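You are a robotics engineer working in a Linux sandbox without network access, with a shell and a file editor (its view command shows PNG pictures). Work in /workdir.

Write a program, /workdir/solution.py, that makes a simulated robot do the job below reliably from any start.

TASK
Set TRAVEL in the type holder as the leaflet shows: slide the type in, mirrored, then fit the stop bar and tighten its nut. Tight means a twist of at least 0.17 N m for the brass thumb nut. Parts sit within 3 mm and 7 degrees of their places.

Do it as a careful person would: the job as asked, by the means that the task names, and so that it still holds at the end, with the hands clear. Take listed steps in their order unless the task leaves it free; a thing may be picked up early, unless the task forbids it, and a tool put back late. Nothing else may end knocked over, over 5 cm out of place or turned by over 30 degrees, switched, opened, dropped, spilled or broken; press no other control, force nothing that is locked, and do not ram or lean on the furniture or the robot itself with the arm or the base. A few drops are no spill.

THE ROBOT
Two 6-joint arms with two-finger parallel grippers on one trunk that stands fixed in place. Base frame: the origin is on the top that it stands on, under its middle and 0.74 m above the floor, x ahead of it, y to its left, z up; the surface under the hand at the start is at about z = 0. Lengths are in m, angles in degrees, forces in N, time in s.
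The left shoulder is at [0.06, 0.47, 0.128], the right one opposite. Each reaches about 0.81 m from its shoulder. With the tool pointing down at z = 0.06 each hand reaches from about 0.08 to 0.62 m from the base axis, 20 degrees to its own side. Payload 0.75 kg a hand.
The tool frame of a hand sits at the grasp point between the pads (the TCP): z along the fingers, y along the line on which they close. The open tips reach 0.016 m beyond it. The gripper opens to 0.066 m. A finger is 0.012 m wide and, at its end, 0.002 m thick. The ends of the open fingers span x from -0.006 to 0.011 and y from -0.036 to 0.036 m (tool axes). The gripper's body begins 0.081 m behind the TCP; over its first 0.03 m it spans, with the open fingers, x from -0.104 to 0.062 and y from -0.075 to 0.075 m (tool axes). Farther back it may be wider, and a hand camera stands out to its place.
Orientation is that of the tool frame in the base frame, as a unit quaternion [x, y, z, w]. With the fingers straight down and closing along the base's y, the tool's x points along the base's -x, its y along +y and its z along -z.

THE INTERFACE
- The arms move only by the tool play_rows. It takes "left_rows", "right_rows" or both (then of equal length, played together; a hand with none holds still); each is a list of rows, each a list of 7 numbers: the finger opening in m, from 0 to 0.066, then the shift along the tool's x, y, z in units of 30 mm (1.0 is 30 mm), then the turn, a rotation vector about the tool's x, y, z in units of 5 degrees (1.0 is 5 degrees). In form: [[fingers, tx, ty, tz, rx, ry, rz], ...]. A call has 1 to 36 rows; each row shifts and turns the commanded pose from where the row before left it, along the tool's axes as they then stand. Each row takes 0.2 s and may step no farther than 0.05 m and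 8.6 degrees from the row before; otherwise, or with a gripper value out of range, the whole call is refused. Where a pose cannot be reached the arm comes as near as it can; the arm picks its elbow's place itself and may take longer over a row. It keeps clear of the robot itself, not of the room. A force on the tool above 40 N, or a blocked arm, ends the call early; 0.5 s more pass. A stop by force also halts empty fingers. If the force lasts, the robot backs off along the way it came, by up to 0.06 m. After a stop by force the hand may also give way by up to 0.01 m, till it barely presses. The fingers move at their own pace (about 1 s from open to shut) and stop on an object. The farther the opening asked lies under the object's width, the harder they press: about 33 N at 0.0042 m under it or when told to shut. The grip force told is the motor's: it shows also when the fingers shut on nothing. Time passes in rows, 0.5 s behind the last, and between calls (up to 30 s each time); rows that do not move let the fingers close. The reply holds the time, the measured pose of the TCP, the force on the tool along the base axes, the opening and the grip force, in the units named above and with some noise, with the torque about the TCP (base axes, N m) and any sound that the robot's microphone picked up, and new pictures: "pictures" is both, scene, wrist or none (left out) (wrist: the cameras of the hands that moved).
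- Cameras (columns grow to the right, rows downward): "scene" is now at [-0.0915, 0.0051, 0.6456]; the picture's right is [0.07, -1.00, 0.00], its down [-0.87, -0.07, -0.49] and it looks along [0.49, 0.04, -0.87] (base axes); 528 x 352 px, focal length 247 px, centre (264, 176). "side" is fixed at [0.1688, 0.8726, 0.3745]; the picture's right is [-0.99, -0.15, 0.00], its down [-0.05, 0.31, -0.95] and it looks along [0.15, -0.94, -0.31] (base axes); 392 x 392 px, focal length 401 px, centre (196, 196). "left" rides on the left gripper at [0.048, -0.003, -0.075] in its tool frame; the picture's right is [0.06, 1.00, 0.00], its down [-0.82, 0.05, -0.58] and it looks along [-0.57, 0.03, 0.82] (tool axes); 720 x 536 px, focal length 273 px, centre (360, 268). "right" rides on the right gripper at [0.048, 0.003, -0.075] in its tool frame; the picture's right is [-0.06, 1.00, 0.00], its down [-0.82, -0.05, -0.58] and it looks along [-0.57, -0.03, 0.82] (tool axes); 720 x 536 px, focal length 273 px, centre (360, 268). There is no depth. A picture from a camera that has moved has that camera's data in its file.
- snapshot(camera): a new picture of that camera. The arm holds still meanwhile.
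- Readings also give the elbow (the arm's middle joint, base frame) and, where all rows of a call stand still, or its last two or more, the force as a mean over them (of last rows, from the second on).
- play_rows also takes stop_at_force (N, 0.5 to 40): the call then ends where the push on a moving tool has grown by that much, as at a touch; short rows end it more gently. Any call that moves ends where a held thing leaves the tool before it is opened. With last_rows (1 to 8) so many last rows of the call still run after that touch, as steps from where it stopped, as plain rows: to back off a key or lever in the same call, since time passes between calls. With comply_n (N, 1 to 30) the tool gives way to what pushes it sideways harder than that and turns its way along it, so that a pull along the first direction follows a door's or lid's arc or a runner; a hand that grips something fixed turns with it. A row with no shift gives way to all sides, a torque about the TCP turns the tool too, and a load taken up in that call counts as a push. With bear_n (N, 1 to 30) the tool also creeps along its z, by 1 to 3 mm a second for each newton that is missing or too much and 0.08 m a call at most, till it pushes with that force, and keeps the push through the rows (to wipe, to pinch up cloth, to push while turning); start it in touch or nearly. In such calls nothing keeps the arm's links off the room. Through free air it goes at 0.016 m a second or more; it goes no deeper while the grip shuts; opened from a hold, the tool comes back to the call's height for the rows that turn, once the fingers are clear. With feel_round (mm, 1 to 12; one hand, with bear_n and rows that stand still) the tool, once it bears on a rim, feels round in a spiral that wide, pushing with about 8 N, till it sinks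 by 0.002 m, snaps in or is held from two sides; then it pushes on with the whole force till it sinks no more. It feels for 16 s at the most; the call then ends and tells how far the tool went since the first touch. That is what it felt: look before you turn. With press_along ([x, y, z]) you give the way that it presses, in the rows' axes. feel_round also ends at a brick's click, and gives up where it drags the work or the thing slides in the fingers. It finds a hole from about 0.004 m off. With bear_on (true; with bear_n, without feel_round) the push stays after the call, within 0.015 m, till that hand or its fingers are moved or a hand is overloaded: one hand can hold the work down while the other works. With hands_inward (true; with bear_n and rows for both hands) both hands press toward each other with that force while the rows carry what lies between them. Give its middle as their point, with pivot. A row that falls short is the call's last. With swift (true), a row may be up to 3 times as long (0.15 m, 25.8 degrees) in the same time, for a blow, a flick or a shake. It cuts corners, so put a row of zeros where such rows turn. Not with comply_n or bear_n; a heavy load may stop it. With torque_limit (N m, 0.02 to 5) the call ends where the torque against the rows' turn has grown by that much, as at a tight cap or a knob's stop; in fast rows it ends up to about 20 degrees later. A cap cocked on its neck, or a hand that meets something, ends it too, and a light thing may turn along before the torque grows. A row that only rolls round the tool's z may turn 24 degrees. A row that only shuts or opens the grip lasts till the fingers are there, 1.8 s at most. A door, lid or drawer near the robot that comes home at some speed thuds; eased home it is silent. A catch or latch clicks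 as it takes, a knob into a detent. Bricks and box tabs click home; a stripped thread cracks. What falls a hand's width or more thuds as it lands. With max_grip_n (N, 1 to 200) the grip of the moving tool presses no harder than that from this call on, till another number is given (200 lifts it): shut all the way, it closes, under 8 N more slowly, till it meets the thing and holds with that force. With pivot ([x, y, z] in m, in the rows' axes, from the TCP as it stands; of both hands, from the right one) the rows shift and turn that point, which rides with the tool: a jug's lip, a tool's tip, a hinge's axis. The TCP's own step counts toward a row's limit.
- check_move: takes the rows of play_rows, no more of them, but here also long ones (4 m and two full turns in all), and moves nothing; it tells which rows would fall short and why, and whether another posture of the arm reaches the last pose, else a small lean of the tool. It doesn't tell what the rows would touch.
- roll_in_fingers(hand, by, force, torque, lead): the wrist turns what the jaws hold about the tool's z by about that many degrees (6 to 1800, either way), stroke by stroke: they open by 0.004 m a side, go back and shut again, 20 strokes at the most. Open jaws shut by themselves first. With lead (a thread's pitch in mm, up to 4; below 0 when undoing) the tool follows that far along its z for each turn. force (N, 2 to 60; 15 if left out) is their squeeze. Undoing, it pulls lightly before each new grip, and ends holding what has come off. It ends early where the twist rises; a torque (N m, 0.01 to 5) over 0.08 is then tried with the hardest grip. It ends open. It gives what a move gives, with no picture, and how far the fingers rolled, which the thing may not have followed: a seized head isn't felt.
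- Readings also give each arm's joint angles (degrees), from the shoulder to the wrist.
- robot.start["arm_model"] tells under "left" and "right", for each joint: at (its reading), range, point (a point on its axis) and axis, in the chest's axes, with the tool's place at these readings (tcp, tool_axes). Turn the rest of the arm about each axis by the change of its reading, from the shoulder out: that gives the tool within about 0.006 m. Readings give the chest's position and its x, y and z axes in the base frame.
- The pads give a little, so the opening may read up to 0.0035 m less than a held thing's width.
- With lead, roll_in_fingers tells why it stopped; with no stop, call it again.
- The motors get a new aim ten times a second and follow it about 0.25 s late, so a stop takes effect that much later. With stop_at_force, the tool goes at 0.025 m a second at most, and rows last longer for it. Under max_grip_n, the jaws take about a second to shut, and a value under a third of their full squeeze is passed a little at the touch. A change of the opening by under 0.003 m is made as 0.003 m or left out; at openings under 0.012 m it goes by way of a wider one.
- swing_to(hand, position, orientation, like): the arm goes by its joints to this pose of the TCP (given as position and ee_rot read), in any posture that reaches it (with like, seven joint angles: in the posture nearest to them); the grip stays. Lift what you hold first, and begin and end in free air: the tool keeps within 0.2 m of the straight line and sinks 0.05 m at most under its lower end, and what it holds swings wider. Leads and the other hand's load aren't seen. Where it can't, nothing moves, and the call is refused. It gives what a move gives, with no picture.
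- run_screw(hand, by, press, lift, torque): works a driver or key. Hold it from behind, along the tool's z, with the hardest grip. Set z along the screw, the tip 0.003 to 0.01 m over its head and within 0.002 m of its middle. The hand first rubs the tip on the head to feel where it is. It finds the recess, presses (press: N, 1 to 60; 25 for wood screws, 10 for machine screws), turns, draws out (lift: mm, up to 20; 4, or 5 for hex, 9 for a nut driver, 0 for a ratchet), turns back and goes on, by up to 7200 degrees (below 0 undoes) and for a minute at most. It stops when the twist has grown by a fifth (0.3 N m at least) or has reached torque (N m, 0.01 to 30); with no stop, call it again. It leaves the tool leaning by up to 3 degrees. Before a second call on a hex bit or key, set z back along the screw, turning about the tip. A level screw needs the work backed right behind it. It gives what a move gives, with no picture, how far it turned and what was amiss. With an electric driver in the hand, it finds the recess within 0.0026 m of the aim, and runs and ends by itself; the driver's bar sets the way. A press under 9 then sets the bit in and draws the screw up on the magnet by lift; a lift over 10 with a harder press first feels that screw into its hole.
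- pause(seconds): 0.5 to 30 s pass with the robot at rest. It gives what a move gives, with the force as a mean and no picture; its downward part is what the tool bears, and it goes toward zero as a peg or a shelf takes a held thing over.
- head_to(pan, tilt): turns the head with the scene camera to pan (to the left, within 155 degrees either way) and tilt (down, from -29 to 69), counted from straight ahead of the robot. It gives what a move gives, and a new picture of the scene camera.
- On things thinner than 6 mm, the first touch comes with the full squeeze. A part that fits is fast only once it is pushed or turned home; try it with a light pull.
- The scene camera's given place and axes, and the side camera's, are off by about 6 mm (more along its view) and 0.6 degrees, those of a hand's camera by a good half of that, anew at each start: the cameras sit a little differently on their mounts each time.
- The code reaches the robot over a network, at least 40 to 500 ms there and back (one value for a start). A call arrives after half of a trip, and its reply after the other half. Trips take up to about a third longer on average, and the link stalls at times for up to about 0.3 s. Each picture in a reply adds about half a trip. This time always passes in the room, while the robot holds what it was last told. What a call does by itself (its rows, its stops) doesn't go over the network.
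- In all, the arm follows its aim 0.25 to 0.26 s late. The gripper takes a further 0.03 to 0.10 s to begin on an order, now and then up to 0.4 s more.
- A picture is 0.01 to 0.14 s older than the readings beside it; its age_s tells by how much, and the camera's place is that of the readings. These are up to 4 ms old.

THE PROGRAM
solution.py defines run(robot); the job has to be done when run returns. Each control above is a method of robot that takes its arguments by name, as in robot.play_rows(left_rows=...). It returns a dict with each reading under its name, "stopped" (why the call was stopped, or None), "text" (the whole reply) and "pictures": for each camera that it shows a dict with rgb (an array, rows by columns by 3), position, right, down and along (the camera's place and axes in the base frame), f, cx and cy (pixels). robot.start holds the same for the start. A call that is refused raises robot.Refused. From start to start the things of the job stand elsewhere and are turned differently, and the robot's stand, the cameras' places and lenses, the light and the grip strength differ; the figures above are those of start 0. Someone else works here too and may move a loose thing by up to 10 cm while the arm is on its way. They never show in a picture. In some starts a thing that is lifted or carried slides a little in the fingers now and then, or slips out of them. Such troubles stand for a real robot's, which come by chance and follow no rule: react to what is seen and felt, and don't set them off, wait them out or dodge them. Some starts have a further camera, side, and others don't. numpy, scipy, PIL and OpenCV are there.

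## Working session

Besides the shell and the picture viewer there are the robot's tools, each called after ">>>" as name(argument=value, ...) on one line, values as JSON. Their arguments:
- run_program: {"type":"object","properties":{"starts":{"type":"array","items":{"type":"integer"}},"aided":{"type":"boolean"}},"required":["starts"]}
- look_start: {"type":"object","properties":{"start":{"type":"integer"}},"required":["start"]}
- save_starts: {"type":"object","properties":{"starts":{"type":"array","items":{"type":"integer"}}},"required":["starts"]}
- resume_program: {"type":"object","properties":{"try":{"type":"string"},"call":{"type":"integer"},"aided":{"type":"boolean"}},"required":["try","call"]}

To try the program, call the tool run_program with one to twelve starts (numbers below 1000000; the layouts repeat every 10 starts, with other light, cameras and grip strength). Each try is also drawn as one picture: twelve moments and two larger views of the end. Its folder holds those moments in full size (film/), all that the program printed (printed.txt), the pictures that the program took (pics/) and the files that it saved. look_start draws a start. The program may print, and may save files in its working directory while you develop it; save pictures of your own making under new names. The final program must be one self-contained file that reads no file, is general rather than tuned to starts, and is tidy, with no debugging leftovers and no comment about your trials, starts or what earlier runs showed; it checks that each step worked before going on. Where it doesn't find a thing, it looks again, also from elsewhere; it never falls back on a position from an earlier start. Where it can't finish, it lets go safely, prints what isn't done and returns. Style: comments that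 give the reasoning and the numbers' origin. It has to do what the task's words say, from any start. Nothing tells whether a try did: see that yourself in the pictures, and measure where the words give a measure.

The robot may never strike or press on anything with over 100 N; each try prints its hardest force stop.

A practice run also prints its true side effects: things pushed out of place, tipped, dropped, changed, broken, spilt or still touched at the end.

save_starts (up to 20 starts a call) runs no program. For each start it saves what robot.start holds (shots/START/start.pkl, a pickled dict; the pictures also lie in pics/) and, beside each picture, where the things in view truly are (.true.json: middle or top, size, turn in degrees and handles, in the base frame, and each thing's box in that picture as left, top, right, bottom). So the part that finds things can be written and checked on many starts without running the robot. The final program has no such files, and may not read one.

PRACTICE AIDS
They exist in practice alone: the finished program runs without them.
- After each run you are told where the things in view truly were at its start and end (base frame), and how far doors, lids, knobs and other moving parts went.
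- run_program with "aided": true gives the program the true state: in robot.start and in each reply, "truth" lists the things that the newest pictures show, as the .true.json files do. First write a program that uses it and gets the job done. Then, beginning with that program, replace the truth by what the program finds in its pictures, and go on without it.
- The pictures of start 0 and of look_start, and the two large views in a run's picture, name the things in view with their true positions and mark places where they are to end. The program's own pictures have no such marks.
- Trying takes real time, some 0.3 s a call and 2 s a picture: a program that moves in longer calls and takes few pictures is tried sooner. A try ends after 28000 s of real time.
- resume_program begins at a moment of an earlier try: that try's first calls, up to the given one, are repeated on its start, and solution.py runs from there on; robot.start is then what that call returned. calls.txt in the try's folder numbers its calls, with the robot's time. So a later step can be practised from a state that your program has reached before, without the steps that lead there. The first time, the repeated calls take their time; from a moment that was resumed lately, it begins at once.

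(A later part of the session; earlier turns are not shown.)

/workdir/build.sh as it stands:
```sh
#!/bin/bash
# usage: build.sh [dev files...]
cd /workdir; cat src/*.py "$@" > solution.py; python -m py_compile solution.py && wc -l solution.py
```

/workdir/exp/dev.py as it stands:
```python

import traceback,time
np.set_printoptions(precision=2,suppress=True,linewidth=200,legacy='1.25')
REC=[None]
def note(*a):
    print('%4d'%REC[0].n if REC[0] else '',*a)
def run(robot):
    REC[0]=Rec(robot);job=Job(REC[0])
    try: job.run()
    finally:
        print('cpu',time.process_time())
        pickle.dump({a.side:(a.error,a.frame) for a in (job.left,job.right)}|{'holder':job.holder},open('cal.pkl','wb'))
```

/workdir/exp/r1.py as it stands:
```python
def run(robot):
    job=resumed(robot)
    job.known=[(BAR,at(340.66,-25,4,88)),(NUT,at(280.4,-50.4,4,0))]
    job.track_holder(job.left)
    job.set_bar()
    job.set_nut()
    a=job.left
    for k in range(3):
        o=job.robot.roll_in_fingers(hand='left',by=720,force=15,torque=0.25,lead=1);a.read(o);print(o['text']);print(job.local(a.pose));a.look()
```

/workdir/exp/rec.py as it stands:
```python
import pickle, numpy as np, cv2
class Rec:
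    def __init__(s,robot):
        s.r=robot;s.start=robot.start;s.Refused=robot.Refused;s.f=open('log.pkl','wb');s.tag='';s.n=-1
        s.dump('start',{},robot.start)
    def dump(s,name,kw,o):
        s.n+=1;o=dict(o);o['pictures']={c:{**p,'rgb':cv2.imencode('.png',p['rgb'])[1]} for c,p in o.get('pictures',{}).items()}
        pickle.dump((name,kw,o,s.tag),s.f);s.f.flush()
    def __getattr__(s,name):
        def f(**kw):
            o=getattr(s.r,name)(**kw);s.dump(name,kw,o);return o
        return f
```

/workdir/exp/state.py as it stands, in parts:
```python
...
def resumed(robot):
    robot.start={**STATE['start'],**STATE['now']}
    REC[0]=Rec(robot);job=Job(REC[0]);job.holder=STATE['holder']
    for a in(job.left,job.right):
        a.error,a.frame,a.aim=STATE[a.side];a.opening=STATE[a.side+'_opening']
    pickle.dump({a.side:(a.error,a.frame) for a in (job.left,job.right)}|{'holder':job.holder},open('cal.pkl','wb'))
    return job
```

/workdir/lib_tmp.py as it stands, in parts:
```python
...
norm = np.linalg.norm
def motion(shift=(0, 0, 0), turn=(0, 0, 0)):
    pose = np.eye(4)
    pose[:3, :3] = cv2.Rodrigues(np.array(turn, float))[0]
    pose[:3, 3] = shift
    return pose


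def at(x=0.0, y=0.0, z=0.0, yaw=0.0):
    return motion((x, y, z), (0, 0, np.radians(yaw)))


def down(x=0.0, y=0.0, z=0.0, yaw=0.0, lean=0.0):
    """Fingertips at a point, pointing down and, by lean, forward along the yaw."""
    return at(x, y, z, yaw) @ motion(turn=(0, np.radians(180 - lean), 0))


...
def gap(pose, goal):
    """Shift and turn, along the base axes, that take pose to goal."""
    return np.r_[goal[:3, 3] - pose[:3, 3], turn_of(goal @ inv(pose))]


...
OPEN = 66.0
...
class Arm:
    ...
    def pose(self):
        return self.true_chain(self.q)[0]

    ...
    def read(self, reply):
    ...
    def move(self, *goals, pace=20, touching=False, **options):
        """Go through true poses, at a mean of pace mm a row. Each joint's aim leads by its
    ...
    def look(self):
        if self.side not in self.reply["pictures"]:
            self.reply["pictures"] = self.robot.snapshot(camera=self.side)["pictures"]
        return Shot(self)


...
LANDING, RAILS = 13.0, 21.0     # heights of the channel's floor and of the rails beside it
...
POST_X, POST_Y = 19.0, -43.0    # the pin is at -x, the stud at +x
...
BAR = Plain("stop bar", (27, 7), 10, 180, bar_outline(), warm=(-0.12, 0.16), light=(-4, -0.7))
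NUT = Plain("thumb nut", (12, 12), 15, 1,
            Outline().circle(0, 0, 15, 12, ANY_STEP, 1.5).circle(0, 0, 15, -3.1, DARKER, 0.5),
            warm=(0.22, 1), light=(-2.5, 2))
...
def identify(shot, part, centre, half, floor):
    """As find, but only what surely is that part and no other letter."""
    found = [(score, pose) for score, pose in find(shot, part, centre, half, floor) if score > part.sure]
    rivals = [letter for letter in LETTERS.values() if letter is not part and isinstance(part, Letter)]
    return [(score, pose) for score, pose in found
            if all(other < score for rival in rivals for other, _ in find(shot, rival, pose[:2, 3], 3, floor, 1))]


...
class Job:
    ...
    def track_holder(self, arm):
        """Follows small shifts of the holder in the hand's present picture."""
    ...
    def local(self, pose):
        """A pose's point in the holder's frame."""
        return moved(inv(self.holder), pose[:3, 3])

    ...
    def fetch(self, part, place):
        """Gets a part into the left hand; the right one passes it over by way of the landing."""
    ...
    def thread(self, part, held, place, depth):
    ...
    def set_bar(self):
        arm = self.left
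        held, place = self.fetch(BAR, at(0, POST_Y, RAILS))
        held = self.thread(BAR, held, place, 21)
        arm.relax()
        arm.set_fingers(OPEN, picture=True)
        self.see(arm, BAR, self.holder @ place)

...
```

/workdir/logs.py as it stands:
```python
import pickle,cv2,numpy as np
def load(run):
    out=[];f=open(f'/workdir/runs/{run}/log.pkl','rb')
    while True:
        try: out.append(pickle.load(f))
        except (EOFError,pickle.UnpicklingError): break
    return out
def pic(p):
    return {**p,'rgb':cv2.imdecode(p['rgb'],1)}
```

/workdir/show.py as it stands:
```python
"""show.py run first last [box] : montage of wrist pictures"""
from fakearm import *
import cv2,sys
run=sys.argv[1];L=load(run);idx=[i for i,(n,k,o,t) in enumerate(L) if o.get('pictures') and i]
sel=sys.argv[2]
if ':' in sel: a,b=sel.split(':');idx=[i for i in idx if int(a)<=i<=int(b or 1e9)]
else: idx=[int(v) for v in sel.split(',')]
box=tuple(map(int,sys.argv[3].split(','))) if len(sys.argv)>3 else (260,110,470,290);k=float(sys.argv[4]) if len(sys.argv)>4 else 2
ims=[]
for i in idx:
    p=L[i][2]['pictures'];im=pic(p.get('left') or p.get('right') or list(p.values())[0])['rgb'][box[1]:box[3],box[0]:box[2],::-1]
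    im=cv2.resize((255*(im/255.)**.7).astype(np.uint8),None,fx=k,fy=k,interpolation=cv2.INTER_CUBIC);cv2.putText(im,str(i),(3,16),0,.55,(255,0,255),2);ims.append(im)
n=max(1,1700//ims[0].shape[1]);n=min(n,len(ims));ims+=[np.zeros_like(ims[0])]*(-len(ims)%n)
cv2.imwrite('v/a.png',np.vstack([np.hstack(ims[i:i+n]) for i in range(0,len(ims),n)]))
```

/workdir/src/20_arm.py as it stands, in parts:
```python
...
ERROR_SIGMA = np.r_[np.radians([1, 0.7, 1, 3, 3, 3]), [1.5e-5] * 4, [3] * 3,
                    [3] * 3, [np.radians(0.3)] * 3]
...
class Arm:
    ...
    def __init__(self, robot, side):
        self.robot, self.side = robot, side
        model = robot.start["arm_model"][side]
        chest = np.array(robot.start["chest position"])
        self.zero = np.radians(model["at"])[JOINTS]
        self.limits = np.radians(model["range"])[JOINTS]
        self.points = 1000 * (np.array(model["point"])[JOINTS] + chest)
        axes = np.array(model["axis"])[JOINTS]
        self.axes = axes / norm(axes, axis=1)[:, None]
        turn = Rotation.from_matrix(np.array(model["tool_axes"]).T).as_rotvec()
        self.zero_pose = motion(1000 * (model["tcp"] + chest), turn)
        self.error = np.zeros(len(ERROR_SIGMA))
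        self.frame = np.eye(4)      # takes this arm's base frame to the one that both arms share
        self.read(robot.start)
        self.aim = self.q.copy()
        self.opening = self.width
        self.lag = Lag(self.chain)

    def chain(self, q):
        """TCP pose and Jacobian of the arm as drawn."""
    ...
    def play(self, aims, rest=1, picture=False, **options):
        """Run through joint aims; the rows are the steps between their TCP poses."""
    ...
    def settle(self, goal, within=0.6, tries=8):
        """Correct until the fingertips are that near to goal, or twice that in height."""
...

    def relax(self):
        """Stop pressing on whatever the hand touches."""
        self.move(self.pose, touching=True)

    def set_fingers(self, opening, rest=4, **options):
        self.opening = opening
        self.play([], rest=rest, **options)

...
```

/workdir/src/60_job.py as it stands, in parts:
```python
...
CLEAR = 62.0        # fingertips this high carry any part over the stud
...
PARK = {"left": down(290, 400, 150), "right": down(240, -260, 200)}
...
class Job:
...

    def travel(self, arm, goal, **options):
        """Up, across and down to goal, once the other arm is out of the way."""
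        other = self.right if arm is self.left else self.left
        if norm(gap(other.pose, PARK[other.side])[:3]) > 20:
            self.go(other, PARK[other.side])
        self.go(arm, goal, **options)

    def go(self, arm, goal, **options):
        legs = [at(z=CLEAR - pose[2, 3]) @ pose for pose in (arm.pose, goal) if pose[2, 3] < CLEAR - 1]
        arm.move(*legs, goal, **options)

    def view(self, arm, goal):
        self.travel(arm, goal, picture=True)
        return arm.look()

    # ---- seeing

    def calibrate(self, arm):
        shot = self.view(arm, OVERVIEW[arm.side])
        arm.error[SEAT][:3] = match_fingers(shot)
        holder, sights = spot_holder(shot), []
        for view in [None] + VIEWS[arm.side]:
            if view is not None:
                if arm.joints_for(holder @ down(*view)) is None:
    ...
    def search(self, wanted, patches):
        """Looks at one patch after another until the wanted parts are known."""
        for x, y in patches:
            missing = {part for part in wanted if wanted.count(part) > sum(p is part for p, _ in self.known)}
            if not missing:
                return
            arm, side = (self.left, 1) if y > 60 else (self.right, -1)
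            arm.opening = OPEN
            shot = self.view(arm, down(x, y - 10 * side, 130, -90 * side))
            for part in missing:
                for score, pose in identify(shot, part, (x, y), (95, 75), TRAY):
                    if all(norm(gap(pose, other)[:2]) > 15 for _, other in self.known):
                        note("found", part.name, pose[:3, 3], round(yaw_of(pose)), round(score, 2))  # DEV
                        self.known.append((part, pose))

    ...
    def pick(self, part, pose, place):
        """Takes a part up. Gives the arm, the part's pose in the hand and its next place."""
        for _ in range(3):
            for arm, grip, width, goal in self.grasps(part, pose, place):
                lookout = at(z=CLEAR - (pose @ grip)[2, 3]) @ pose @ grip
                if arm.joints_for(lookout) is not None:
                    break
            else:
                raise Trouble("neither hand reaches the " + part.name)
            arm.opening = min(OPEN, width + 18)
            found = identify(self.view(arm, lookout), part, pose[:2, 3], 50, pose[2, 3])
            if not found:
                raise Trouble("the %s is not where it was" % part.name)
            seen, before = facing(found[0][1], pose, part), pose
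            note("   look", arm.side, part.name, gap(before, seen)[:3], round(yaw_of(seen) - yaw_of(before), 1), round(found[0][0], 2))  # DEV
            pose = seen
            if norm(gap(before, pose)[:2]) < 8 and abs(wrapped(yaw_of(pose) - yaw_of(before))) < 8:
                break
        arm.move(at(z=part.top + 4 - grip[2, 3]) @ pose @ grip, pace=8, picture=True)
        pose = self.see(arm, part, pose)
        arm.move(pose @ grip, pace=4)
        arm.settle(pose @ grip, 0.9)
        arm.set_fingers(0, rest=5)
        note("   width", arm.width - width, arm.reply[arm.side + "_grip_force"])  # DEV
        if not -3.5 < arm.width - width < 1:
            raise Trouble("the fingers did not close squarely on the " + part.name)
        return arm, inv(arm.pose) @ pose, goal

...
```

```bash
cd /workdir && python - <<'E'
s=open('src/60_job.py').read()
a=s.index("    def travel(");b=s.index("    # ---- seeing")
s=s[:a]+'''    def rise(self, arm):
        if arm.pose[2, 3] < CLEAR - 4:
            arm.move(at(z=CLEAR - arm.pose[2, 3]) @ arm.pose, pace=8, rest=0)

    def view(self, arm, goal, opening=None):
        """Up, across and down to goal, once the other arm is out of the way; takes a picture there."""
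        other = self.right if arm is self.left else self.left
        if norm(gap(other.pose, PARK[other.side])[:3]) > 20:
            self.rise(other)
            other.move(PARK[other.side])
        if norm(gap(arm.pose, goal)[:2]) > 5 or opening is not None:
            self.rise(arm)
            arm.opening = opening or arm.opening
            if goal[2, 3] < CLEAR - 4:
                arm.move(at(z=CLEAR - goal[2, 3]) @ goal, rest=0)
        arm.move(goal, picture=True)
        return arm.look()

'''+s[b:]
s=s.replace('''            arm.opening = OPEN
            shot = self.view(arm, down(x, y - 10 * side, 130, -90 * side))''','''            shot = self.view(arm, down(x, y - 10 * side, 130, -90 * side), OPEN)''')
s=s.replace('''            arm.opening = min(OPEN, width + 18)
            found = identify(self.view(arm, lookout), part''','''            found = identify(self.view(arm, lookout, min(OPEN, width + 18)), part''')
open('src/60_job.py','w').write(s)
E
./build.sh exp/rec.py exp/dev.py exp/state.py exp/r1.py
```

```text
1071 solution.py
```

>>> resume_program(try="010_start3", call=293, aided=true)

```text
start 3: the program ran to its end; ended at 851 s after 59 calls; force stops 0; side effects: none; picture: runs/013_start3/film.png
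truly, at the start (base frame, m): brass diamond ornament middle [0.315, 0.461, 0.014], turned -107.0 degrees; brass l letter middle [0.233, 0.008, 0.014], turned -91.0 degrees; brass e letter middle [0.3, 0.413, 0.014], turned -107.0 degrees; brass v letter middle [0.252, 0.48, 0.014], turned -107.0 degrees; brass a letter middle [0.177, 0.009, 0.014], turned -91.0 degrees; brass r letter middle [0.364, 0.393, 0.014], turned -107.0 degrees; brass t letter middle [0.378, 0.441, 0.014], turned -107.0 degrees; brass diamond ornament middle [0.289, 0.007, 0.014], turned -91.0 degrees; blank type spacer middle [0.176, -0.041, 0.014], turned -91.0 degrees; black stop bar middle [0.351, -0.019, 0.009], turned -1.0 degrees; brass thumb nut middle [0.292, -0.043, 0.012], turned 179.0 degrees; terrazzo candle base middle [0.33, -0.445, 0.064], turned -90.0 degrees; candle holder leaflet middle [0.605, -0.445, 0.133], turned -90.0 degrees; green saucer bead middle [0.446, -0.625, 0.016], turned -90.0 degrees; teal drum bead middle [0.374, -0.265, 0.02], turned -90.0 degrees; beeswax candle middle [0.374, -0.697, 0.051], turned -90.0 degrees
truly, at the end (base frame, m): brass v letter middle [0.33, 0.239, 0.024], turned -90.0 degrees; brass a letter middle [0.33, 0.219, 0.024], turned -90.0 degrees; brass r letter middle [0.33, 0.2, 0.024], turned -90.0 degrees; brass t letter middle [0.33, 0.183, 0.024], turned -90.0 degrees; brass diamond ornament middle [0.33, 0.167, 0.024], turned -90.0 degrees; blank type spacer middle [0.33, 0.154, 0.024], turned -90.0 degrees; black stop bar middle [0.33, 0.14, 0.027], turned 90.0 degrees; brass thumb nut middle [0.349, 0.139, 0.041], turned -71.0 degrees; steel type holder middle [0.33, 0.182, 0.02], turned -90.0 degrees; blue type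 tray middle [0.262, -0.018, 0.004], turned -91.0 degrees; wooden ball bead middle [0.302, -0.265, 0.023], turned -90.0 degrees; pink saucer bead middle [0.23, -0.265, 0.016], turned -90.0 degrees; teal drum bead middle [0.302, -0.193, 0.02], turned -90.0 degrees; pink saucer bead middle [0.23, -0.193, 0.016], turned -90.0 degrees; brass p letter middle [0.232, -0.042, 0.014], turned -91.0 degrees; type setting leaflet middle [0.577, 0.105, 0.133], turned -85.0 degrees
 0.7]
left_mean force: [2.19, -2.83, -0.34]
left_wrist_torque: [0.02, -0.07, 0.0]
left_width: 0.066
left_grip_force: 0.0
left_joint angles: [51.8, 21.7, 0.0, 94.8, -5.3, 63.3, -131.7]
left_elbow: [0.163, 0.339, 0.3849]
right_position: [0.2575, -0.2564, 0.2179]
right_ee_rot: [-0.057, 0.998, -0.006, 0.03]
right_contact_force: [-0.3, 0.2, -1.3]
right_mean force: [0.03, -0.02, 0.11]
right_wrist_torque: [-0.03, -0.01, -0.01]
right_width: 0.066
right_grip_force: 0.0
right_joint angles: [49.3, -14.1, 0.0, 107.3, -2.9, 85.0, 42.9]
right_elbow: [0.05, -0.482, 0.4329]
chest position: [0.0, 0.0001, 0.1279]
chest axes: [[1.0, 0.0, 0.0], [0.0, 1.0, 0.0], [0.0, 0.0, 1.0]]
head pan, tilt: [16.6, 52.3]
fingers rolled: 720.0
strokes: 5
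[ 14.89 -42.06  35.72]
time: 787.8
left_position: [0.3492, 0.1345, 0.0492]
left_ee_rot: [0.99, 0.13, 0.047, -0.02]
left_contact_force: [1.1, -0.2, -1.0]
left_mean force: [0.61, -1.04, -0.22]
left_wrist_torque: [0.02, -0.03, -0.01]
left_width: 0.066
left_grip_force: 0.0
left_joint angles: [51.9, 22.8, 0.0, 93.7, -6.5, 62.9, -110.3]
left_elbow: [0.1661, 0.3348, 0.3822]
right_position: [0.2575, -0.2564, 0.2179]
right_ee_rot: [-0.057, 0.998, -0.006, 0.03]
right_contact_force: [1.0, 0.7, 0.4]
right_mean force: [0.0, 0.05, 0.05]
right_wrist_torque: [0.0, 0.03, 0.0]
right_width: 0.066
right_grip_force: 0.1
right_joint angles: [49.3, -14.1, 0.0, 107.3, -2.9, 85.0, 42.9]
right_elbow: [0.05, -0.482, 0.4329]
chest position: [0.0, 0.0001, 0.1279]
chest axes: [[1.0, 0.0, 0.0], [0.0, 1.0, 0.0], [0.0, 0.0, 1.0]]
head pan, tilt: [16.6, 52.3]
fingers rolled: 262.0
strokes: 6
[ 22.08 -43.93  32.79]
time: 850.8
left_position: [0.3472, 0.1374, 0.0483]
left_ee_rot: [0.956, -0.29, 0.041, -0.036]
left_contact_force: [1.9, -2.2, -0.9]
left_mean force: [0.9, -1.51, 0.1]
left_wrist_torque: [0.05, -0.04, 0.0]
left_width: 0.0658
left_grip_force: 0.1
left_joint angles: [51.9, 21.9, 0.0, 95.4, -6.9, 61.4, -158.7]
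left_elbow: [0.1629, 0.3391, 0.384]
right_position: [0.2575, -0.2564, 0.2179]
right_ee_rot: [-0.057, 0.998, -0.006, 0.03]
right_contact_force: [-0.4, 0.4, 0.1]
right_mean force: [0.07, -0.05, -0.01]
right_wrist_torque: [0.02, -0.01, -0.02]
right_width: 0.066
right_grip_force: 0.0
right_joint angles: [49.3, -14.1, 0.0, 107.3, -2.9, 85.0, 42.9]
right_elbow: [0.05, -0.482, 0.4329]
chest position: [0.0, 0.0001, 0.1279]
chest axes: [[1.0, 0.0, 0.0], [0.0, 1.0, 0.0], [0.0, 0.0, 1.0]]
head pan, tilt: [16.6, 52.3]
fingers rolled: 363.0
strokes: 3
[ 19.82 -43.47  31.76]
```

```bash
cd /workdir && grep -v "^right_\|^chest\|elbow\|head pan\|settle" runs/013_start3/printed.txt | cut -c1-200; tail -8 runs/013_start3/calls.txt; python - <<'E'
from logs import *
L=load('013_start3')
for i,(n,k,o,t) in enumerate(L):
    if n=='roll_in_fingers': print(i,[ (a,b) for a,b in o.items() if not a.startswith(('left_','right_','chest','truth','text','pic'))])
    if o.get('pictures') and i>30: print(i,[(t['name'],t['centre'],t['yaw'],t.get('tilt'),t.get('foot_top_z')) for t in o.get('truth',[]) if 'nut' in t['name'] or 'holder' in t['name'] or 'stop' in t['name']])
E
python show.py 013_start3 35:60 230,100,510,340 2
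```

```text
   1       holder [0.45 1.52] -0.03 0.98 156
   3    look left stop bar [ 0.64  0.33 -1.03] 0.0 0.96
   4       track stop bar [0.   0.15 0.23] [-0.07 -0.    0.13] 1.0
   6    width -0.3999999999999986 22.9
   8       holder [-0.46 -0.77] 0.12 0.8 179
   8       track stop bar [ 0.09 -0.38 -0.23] [-0.47  0.23  0.02] 0.85
  10       holder [ 0.2  -0.28] -0.09 0.78 177
  10       track stop bar [-0.05  0.63  0.74] [ 1.15  0.39 -0.31] 0.94
  14    thread 20.0 [ 0.22 -0.31  0.1 ] [0.3, -1.0, 0.1]
  16    thread 18.5 [-0.06 -0.39  0.37] [0.7, -0.2, 0.9]
  17    thread 17.0 [ 0.09  0.04 -0.69] [0.5, 1.4, 1.4]
  18    thread 15.5 [-0.25 -0.56  0.1 ] [0.6, -0.3, 0.8]
  19    thread 14.0 [0.35 0.04 0.84] [0.6, -0.4, 0.7]
  19    thread 12.5 [ 0.35  0.04 -0.66] [0.6, -0.4, 0.7]
  20    thread 11.0 [ 0.7  -0.15  0.13] [-0.6, 1.3, -0.7]
  21    thread 9.5 [-0.15 -0.23  0.06] [0.9, 0.0, 1.0]
  22    thread 8.0 [ 0.56 -0.56  0.01] [-2.3, 3.0, 0.5]
  23    thread 6.5 [-0.38 -0.14 -0.16] [0.7, 1.1, 0.3]
  24    thread 5.0 [ 0.63 -0.41 -0.68] [-1.3, 2.8, 1.7]
  25    thread 3.5 [-0.31 -0.31  1.2 ] [-1.5, -0.1, 0.8]
  25    thread 2.0 [-0.31 -0.31 -0.3 ] [-1.5, -0.1, 0.8]
  26    thread 0.5 [-0.29 -0.29 -0.5 ] [1.2, -1.3, 4.3]
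  27    thread -1.0 [-0.22 -0.23 -1.91] [0.2, 0.3, 6.6]
  28    thread -2.5 [-0.32 -0.13 -3.41] [-2.3, 5.0, 7.4]
  31       track stop bar [-0.24 -0.43  0.41] [-0.03 -0.06  0.27] 0.86
  33    look left thumb nut [0.37 2.47 3.  ] 0.0 0.9
  34       track thumb nut [-0.26  0.09 -0.76] [0.02 0.06 0.  ] 0.81
  41    width -1.1000000000000014 22.1
  43       holder [0.02 0.79] 0.08 0.85 208
  43       track thumb nut [ 0.08 -0.09 -1.15] [ 0.29  2.63 -0.01] 0.94
  44       holder [0.1  0.04] -0.08 0.85 193
  44       track thumb nut [ 0.17  0.01 -0.18] [-0.09 -0.22 -0.  ] 0.97
  47    thread 10.0 [-0.24  0.07 -0.06] [-3.5, 2.2, -1.1]
  48    thread 8.5 [-0.12  0.26 -0.19] [0.7, 0.0, 4.4]
  49    thread 7.0 [-0.13  0.25 -1.59] [0.5, -0.5, 9.9]
  50    thread 5.5 [-0.17  0.27 -3.08] [-0.6, 1.3, 11.4]
  51    thread 4.0 [-0.56  0.42 -2.95] [-2.2, 3.4, 8.7]
  52    thread 2.5 [-0.57  0.41 -4.15] [-0.5, 3.5, 13.3]
time: 700.8
left_position: [0.3423, 0.1377, 0.0521]
left_ee_rot: [0.998, -0.051, 0.033, -0.025]
left_contact_force: [2.1, -3.1, 0.7]
left_mean force: [2.19, -2.83, -0.34]
left_wrist_torque: [0.02, -0.07, 0.0]
left_width: 0.066
left_grip_force: 0.0
left_joint angles: [51.8, 21.7, 0.0, 94.8, -5.3, 63.3, -131.7]
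fingers rolled: 720.0
strokes: 5
[ 14.89 -42.06  35.72]
time: 787.8
left_position: [0.3492, 0.1345, 0.0492]
left_ee_rot: [0.99, 0.13, 0.047, -0.02]
left_contact_force: [1.1, -0.2, -1.0]
left_mean force: [0.61, -1.04, -0.22]
left_wrist_torque: [0.02, -0.03, -0.01]
left_width: 0.066
left_grip_force: 0.0
left_joint angles: [51.9, 22.8, 0.0, 93.7, -6.5, 62.9, -110.3]
fingers rolled: 262.0
strokes: 6
[ 22.08 -43.93  32.79]
time: 850.8
left_position: [0.3472, 0.1374, 0.0483]
left_ee_rot: [0.956, -0.29, 0.041, -0.036]
left_contact_force: [1.9, -2.2, -0.9]
left_mean force: [0.9, -1.51, 0.1]
left_wrist_torque: [0.05, -0.04, 0.0]
left_width: 0.0658
left_grip_force: 0.1
left_joint angles: [51.9, 21.9, 0.0, 95.4, -6.9, 61.4, -158.7]
fingers rolled: 363.0
strokes: 3
[ 19.82 -43.47  31.76]
345 623.3 s play_rows
346 623.4 s snapshot
347 700.8 s roll_in_fingers
348 700.8 s snapshot
349 787.8 s roll_in_fingers
350 787.9 s snapshot
351 850.8 s roll_in_fingers
352 850.9 s snapshot
31 [('black stop bar', [0.33, 0.139, 0.027], 90.0, 0, [0.022, 0.032]), ('brass thumb nut', [0.292, -0.043, 0.012], 179.0, 0, [0.004, 0.019]), ('steel type holder', [0.33, 0.183, 0.02], -90.0, 0, [0.0, 0.04])]
33 [('black stop bar', [0.33, 0.139, 0.027], 90.0, 0, [0.022, 0.032]), ('brass thumb nut', [0.292, -0.043, 0.012], 179.0, 0, [0.004, 0.019])]
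34 [('black stop bar', [0.33, 0.139, 0.027], 90.0, 0, [0.022, 0.032]), ('brass thumb nut', [0.292, -0.043, 0.012], 179.0, 0, [0.004, 0.019])]
43 [('black stop bar', [0.33, 0.139, 0.027], 90.0, 0, [0.022, 0.032]), ('brass thumb nut', [0.35, 0.139, 0.057], 179.0, 0, [0.049, 0.064]), ('steel type holder', [0.33, 0.183, 0.02], -90.0, 0, [0.0, 0.04])]
44 [('black stop bar', [0.33, 0.139, 0.027], 90.0, 0, [0.022, 0.032]), ('brass thumb nut', [0.349, 0.139, 0.048], 179.0, 2, [0.04, 0.056]), ('steel type holder', [0.33, 0.183, 0.02], -90.0, 0, [0.0, 0.04])]
53 [('black stop bar', [0.33, 0.139, 0.027], 90.0, 0, [0.022, 0.032]), ('brass thumb nut', [0.349, 0.139, 0.045], -179.0, 0, [0.038, 0.053]), ('steel type holder', [0.33, 0.182, 0.02], -90.0, 0, [0.0, 0.04])]
54 [('stopped', None), ('time', 700.8), ('head pan, tilt', [16.6, 52.3]), ('fingers rolled', 720.0), ('strokes', 5)]
55 [('black stop bar', [0.33, 0.139, 0.027], 90.0, 0, [0.022, 0.032]), ('brass thumb nut', [0.349, 0.139, 0.043], 175.0, 0, [0.036, 0.051]), ('steel type holder', [0.33, 0.182, 0.02], -90.0, 0, [0.0, 0.04])]
56 [('stopped', None), ('time', 787.8), ('head pan, tilt', [16.6, 52.3]), ('fingers rolled', 262.0), ('strokes', 6)]
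57 [('black stop bar', [0.33, 0.139, 0.027], 90.0, 0, [0.022, 0.032]), ('brass thumb nut', [0.349, 0.139, 0.042], -79.0, 0, [0.035, 0.05]), ('steel type holder', [0.33, 0.182, 0.02], -90.0, 0, [0.0, 0.04])]
58 [('stopped', None), ('time', 850.8), ('head pan, tilt', [16.6, 52.3]), ('fingers rolled', 363.0), ('strokes', 3)]
59 [('black stop bar', [0.33, 0.14, 0.027], 90.0, 0, [0.022, 0.032]), ('brass thumb nut', [0.349, 0.139, 0.041], -71.0, 0, [0.034, 0.049]), ('steel type holder', [0.33, 0.182, 0.02], -90.0, 0, [0.0, 0.04])]
```

View /workdir/v/a.png

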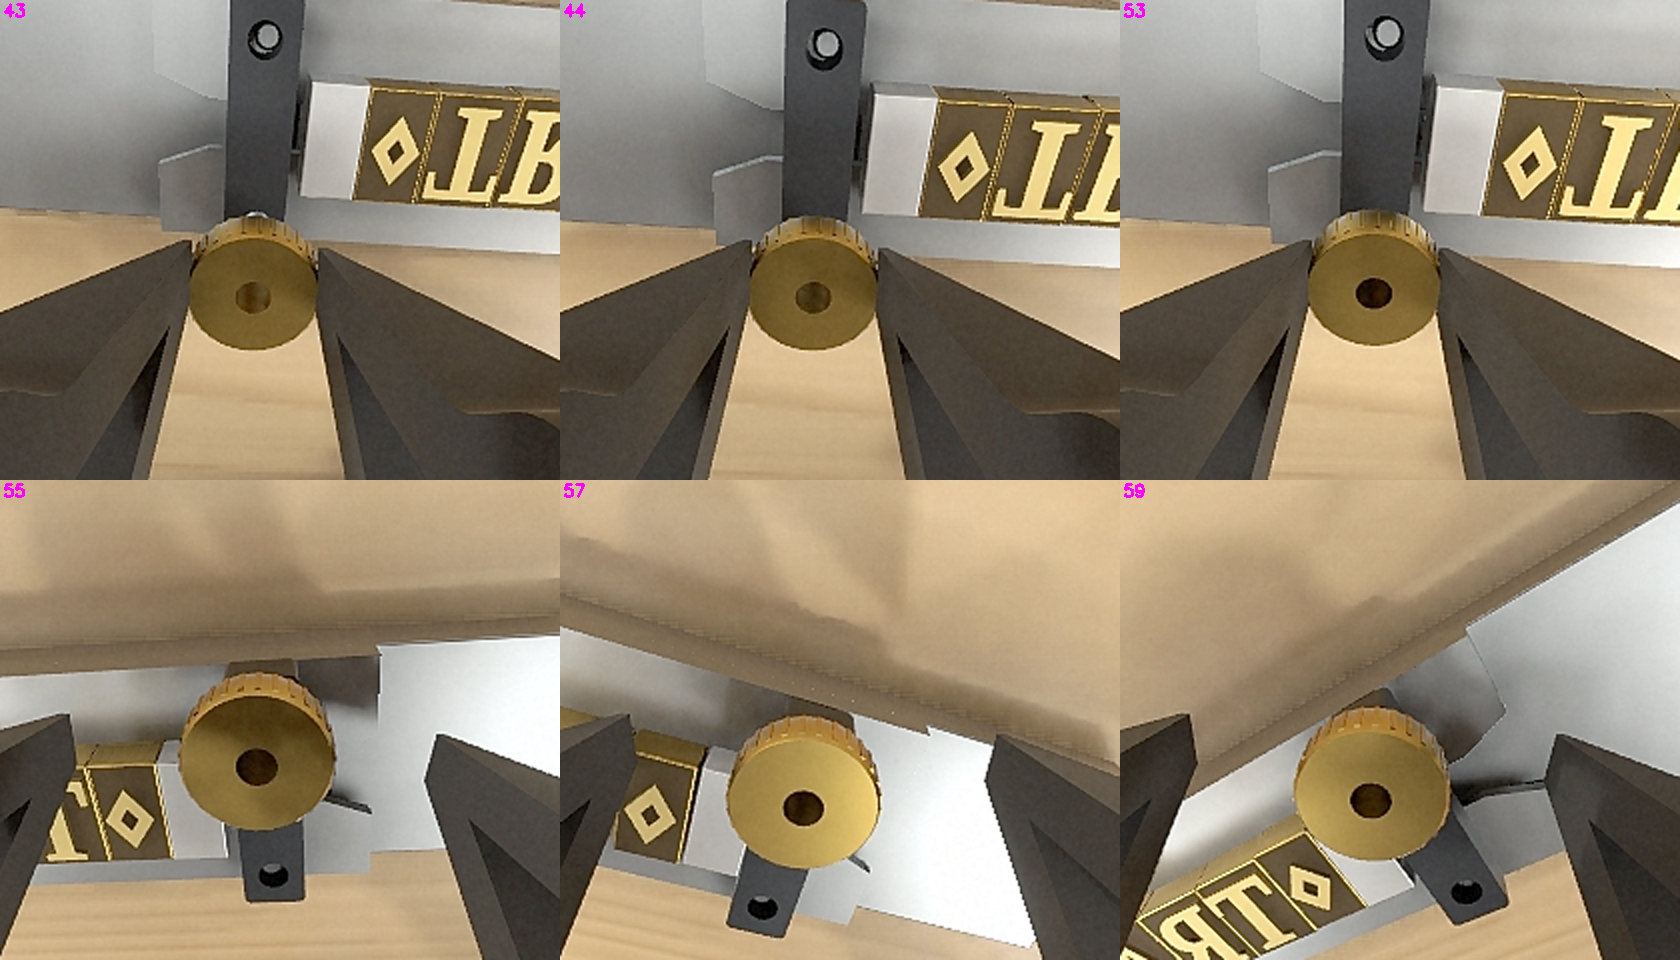

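```bash
cd /workdir && python - <<'E'
s=open('src/20_arm.py').read()
s=s.replace('''    def relax(self):''','''    def roll(self, angle, pace=8, **options):
        """Turn the wrist alone, clockwise as seen from behind it; tells whether it got through."""
        steps = np.linspace(0, np.radians(angle), int(np.ceil(abs(angle) / pace)) + 1)[1:]
        return self.play([self.aim + step * self.roll_way for step in steps], **options)

    def twist(self):
        """The torque with which the wrist turns clockwise, its own friction included, in N m."""
        return -self.chain(self.q)[0][:3, 2] @ self.reply[self.side + "_wrist_torque"]

    def relax(self):''')
s=s.replace('''        self.error = np.zeros(len(ERROR_SIGMA))
''','''        self.roll_way = np.r_[np.zeros(5), np.sign(self.axes[5] @ self.zero_pose[:3, 2])]
        self.error = np.zeros(len(ERROR_SIGMA))
''')
open('src/20_arm.py','w').write(s)
E
cat > exp/r1.py <<'E'
def run(robot):
    job=resumed(robot)
    job.known=[(BAR,at(340.66,-25,4,88)),(NUT,at(280.4,-50.4,4,0))]
    job.track_holder(job.left)
    job.set_bar()
    a=job.left
    held,place=job.fetch(NUT,at(POST_X,POST_Y,RAILS+BAR.top,90))
    held=job.thread(NUT,held,place,3.1)
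    def tr():
        a.look();T=job.robot.last.get('truth',[])
        return [(t['name'][-4:],t['centre'],t['yaw']) for t in T if 'nut' in t['name'] or 'holder' in t['name']]
    def st(*x): note(*x,'tw %.3f lag %.2f j7 %.1f w %.1f g %.1f'%(a.twist(),np.degrees(a.q-a.aim)[5],np.degrees(a.q[5]),a.width,a.reply['left_grip_force']),job.local(a.pose@motion((-3,0,0))),a.reply['left_contact_force'],a.reply['stopped'])
    for k in range(11):
        done=False
        for c in range(3 if k<7 else 18):
            a.roll(90 if k<7 else 15,pace=8 if k<7 else 3,rest=2)
            if k in(0,3) or k>=7: st(k,c)
            if abs(a.twist())>.12: done=True;break
        if done: break
        a.set_fingers(34);note(tr())
        a.roll(-270);st('back')
        g=job.holder@down(POST_X,POST_Y,40,90)@motion((3,0,0));a.settle(g,.6)
        a.set_fingers(0,rest=6,max_grip_n=8);st('grip')
    note(tr())
    a.set_fingers(0,rest=6,max_grip_n=200);st('hard')
    for c in range(25):
        a.roll(1.5,rest=2);st(c)
        if c%3==0:note(tr())
        if abs(a.twist())>.55:break
    a.set_fingers(34);st('open');note(tr())
E
sed -i 's/o=getattr(s.r,name)(\*\*kw);/o=getattr(s.r,name)(**kw);s.last=o;/' exp/rec.py
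./build.sh exp/rec.py exp/dev.py exp/state.py exp/r1.py
```

```text
1102 solution.py
```

>>> resume_program(try="010_start3", call=293, aided=true)

```text
start 3: the program ran to its end; ended at 920 s after 213 calls; force stops 0; side effects: none; picture: runs/014_start3/film.png
truly, at the start (base frame, m): brass diamond ornament middle [0.315, 0.461, 0.014], turned -107.0 degrees; brass l letter middle [0.233, 0.008, 0.014], turned -91.0 degrees; brass e letter middle [0.3, 0.413, 0.014], turned -107.0 degrees; brass v letter middle [0.252, 0.48, 0.014], turned -107.0 degrees; brass a letter middle [0.177, 0.009, 0.014], turned -91.0 degrees; brass r letter middle [0.364, 0.393, 0.014], turned -107.0 degrees; brass t letter middle [0.378, 0.441, 0.014], turned -107.0 degrees; brass diamond ornament middle [0.289, 0.007, 0.014], turned -91.0 degrees; blank type spacer middle [0.176, -0.041, 0.014], turned -91.0 degrees; black stop bar middle [0.351, -0.019, 0.009], turned -1.0 degrees; brass thumb nut middle [0.292, -0.043, 0.012], turned 179.0 degrees; terrazzo candle base middle [0.33, -0.445, 0.064], turned -90.0 degrees; candle holder leaflet middle [0.605, -0.445, 0.133], turned -90.0 degrees; green saucer bead middle [0.446, -0.625, 0.016], turned -90.0 degrees; teal drum bead middle [0.374, -0.265, 0.02], turned -90.0 degrees; beeswax candle middle [0.374, -0.697, 0.051], turned -90.0 degrees
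truly, at the end (base frame, m): brass v letter middle [0.331, 0.234, 0.024], turned -91.0 degrees; brass a letter middle [0.33, 0.215, 0.024], turned -91.0 degrees; brass r letter middle [0.33, 0.196, 0.024], turned -91.0 degrees; brass t letter middle [0.33, 0.178, 0.024], turned -91.0 degrees; brass diamond ornament middle [0.33, 0.163, 0.024], turned -91.0 degrees; blank type spacer middle [0.33, 0.149, 0.024], turned -91.0 degrees; black stop bar middle [0.33, 0.134, 0.027], turned 90.0 degrees; brass thumb nut middle [0.349, 0.134, 0.039], turned -96.0 degrees; steel type holder middle [0.33, 0.178, 0.02], turned -91.0 degrees; blue type tray middle [0.262, -0.018, 0.004], turned -91.0 degrees; wooden ball bead middle [0.302, -0.265, 0.023], turned -90.0 degrees; pink saucer bead middle [0.23, -0.265, 0.016], turned -90.0 degrees; teal drum bead middle [0.302, -0.193, 0.02], turned -90.0 degrees; pink saucer bead middle [0.23, -0.193, 0.016], turned -90.0 degrees; type setting leaflet middle [0.577, 0.105, 0.133], turned -85.0 degrees; brass p letter middle [0.232, -0.042, 0.014], turned -91.0 degrees
, 0.183, 0.02], -90.0)]
 188 7 tw 0.275 lag 0.50 j7 -18.4 w 23.6 g 22.8 [ 16.94 -41.05  41.48] [1.0, 0.1, 2.7] None
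 189 8 tw 0.192 lag 0.03 j7 -20.4 w 23.6 g 22.4 [ 16.92 -40.75  41.48] [-0.3, 1.6, -0.3] None
 190 9 tw 0.245 lag 0.62 j7 -21.3 w 23.6 g 22.5 [ 16.92 -40.55  41.48] [1.0, 0.7, 1.0] None
 191 [(' nut', [0.348, 0.139, 0.039], -95.0), ('lder', [0.329, 0.183, 0.02], -90.0)]
 192 10 tw 0.145 lag 0.10 j7 -23.3 w 23.6 g 21.9 [ 16.9  -40.35  41.59] [0.1, 1.1, -0.2] None
 193 11 tw 0.071 lag -0.15 j7 -25.0 w 23.2 g 21.9 [ 16.89 -39.82  41.59] [0.0, 3.2, 0.4] None
 194 12 tw 0.012 lag 0.04 j7 -26.3 w 22.8 g 20.8 [ 16.98 -38.75  42.07] [-1.4, 4.5, -0.6] None
 195 [(' nut', [0.348, 0.139, 0.039], -95.0), ('lder', [0.329, 0.183, 0.02], -90.0)]
 196 13 tw 0.051 lag -0.01 j7 -27.9 w 22.6 g 20.5 [ 17.05 -38.38  42.08] [-1.6, 5.0, -0.6] None
 197 14 tw 0.111 lag 0.42 j7 -29.0 w 22.5 g 20.1 [ 17.14 -38.34  41.78] [-0.3, 2.5, 4.0] None
 198 15 tw 0.105 lag -0.00 j7 -30.9 w 22.3 g 18.9 [ 17.22 -37.94  41.79] [0.1, 2.6, 1.2] None
 199 [(' nut', [0.348, 0.139, 0.039], -95.0), ('lder', [0.329, 0.183, 0.02], -90.0)]
 200 16 tw 0.122 lag 0.42 j7 -32.0 w 22.3 g 19.3 [ 17.35 -37.55  41.78] [-1.4, 4.0, 1.6] None
 201 17 tw 0.130 lag 0.50 j7 -33.4 w 22.2 g 19.4 [ 17.43 -37.35  41.78] [-0.6, 3.6, 2.3] None
 202 18 tw 0.135 lag 0.27 j7 -35.1 w 22.1 g 19.4 [ 17.54 -37.05  41.78] [-0.3, 2.5, 0.6] None
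 203 [(' nut', [0.348, 0.139, 0.039], -95.0), ('lder', [0.329, 0.183, 0.02], -90.0)]
 204 19 tw 0.182 lag 0.44 j7 -36.4 w 22.1 g 19.0 [ 17.75 -36.86  41.68] [-1.8, 3.9, 1.7] None
 205 20 tw 0.123 lag 0.19 j7 -38.2 w 22.1 g 18.9 [ 17.83 -36.55  41.68] [-3.1, 4.6, 1.6] None
 206 21 tw 0.234 lag 0.54 j7 -39.3 w 22.1 g 18.9 [ 17.93 -36.46  41.68] [-1.7, 4.8, 0.6] None
 207 [(' nut', [0.348, 0.139, 0.039], -95.0), ('lder', [0.329, 0.182, 0.02], -90.0)]
 208 22 tw 0.010 lag 0.00 j7 -41.8 w 0.0 g 18.3 [ 19.44 -32.23  42.07] [-1.4, 2.4, -0.3] stopped in row 3 (left hand): the held thing left the tool; the commanded pose is now the measured one
 209 23 tw 0.017 lag 0.15 j7 -43.2 w 0.0 g 18.3 [ 19.78 -32.75  42.06] [0.2, -0.2, 0.0] None
 210 24 tw 0.043 lag 0.50 j7 -44.3 w 0.0 g 18.0 [ 19.43 -32.32  42.07] [-1.1, 1.2, -1.0] None
 211 [(' nut', [0.349, 0.134, 0.039], -96.0), ('lder', [0.33, 0.178, 0.02], -91.0)]
 212 open tw 0.009 lag 0.01 j7 -44.8 w 34.0 g 0.0 [ 20.17 -33.18  42.17] [0.8, -0.5, 0.9] None
 213 [(' nut', [0.349, 0.134, 0.039], -96.0), ('lder', [0.33, 0.178, 0.02], -91.0)]
```

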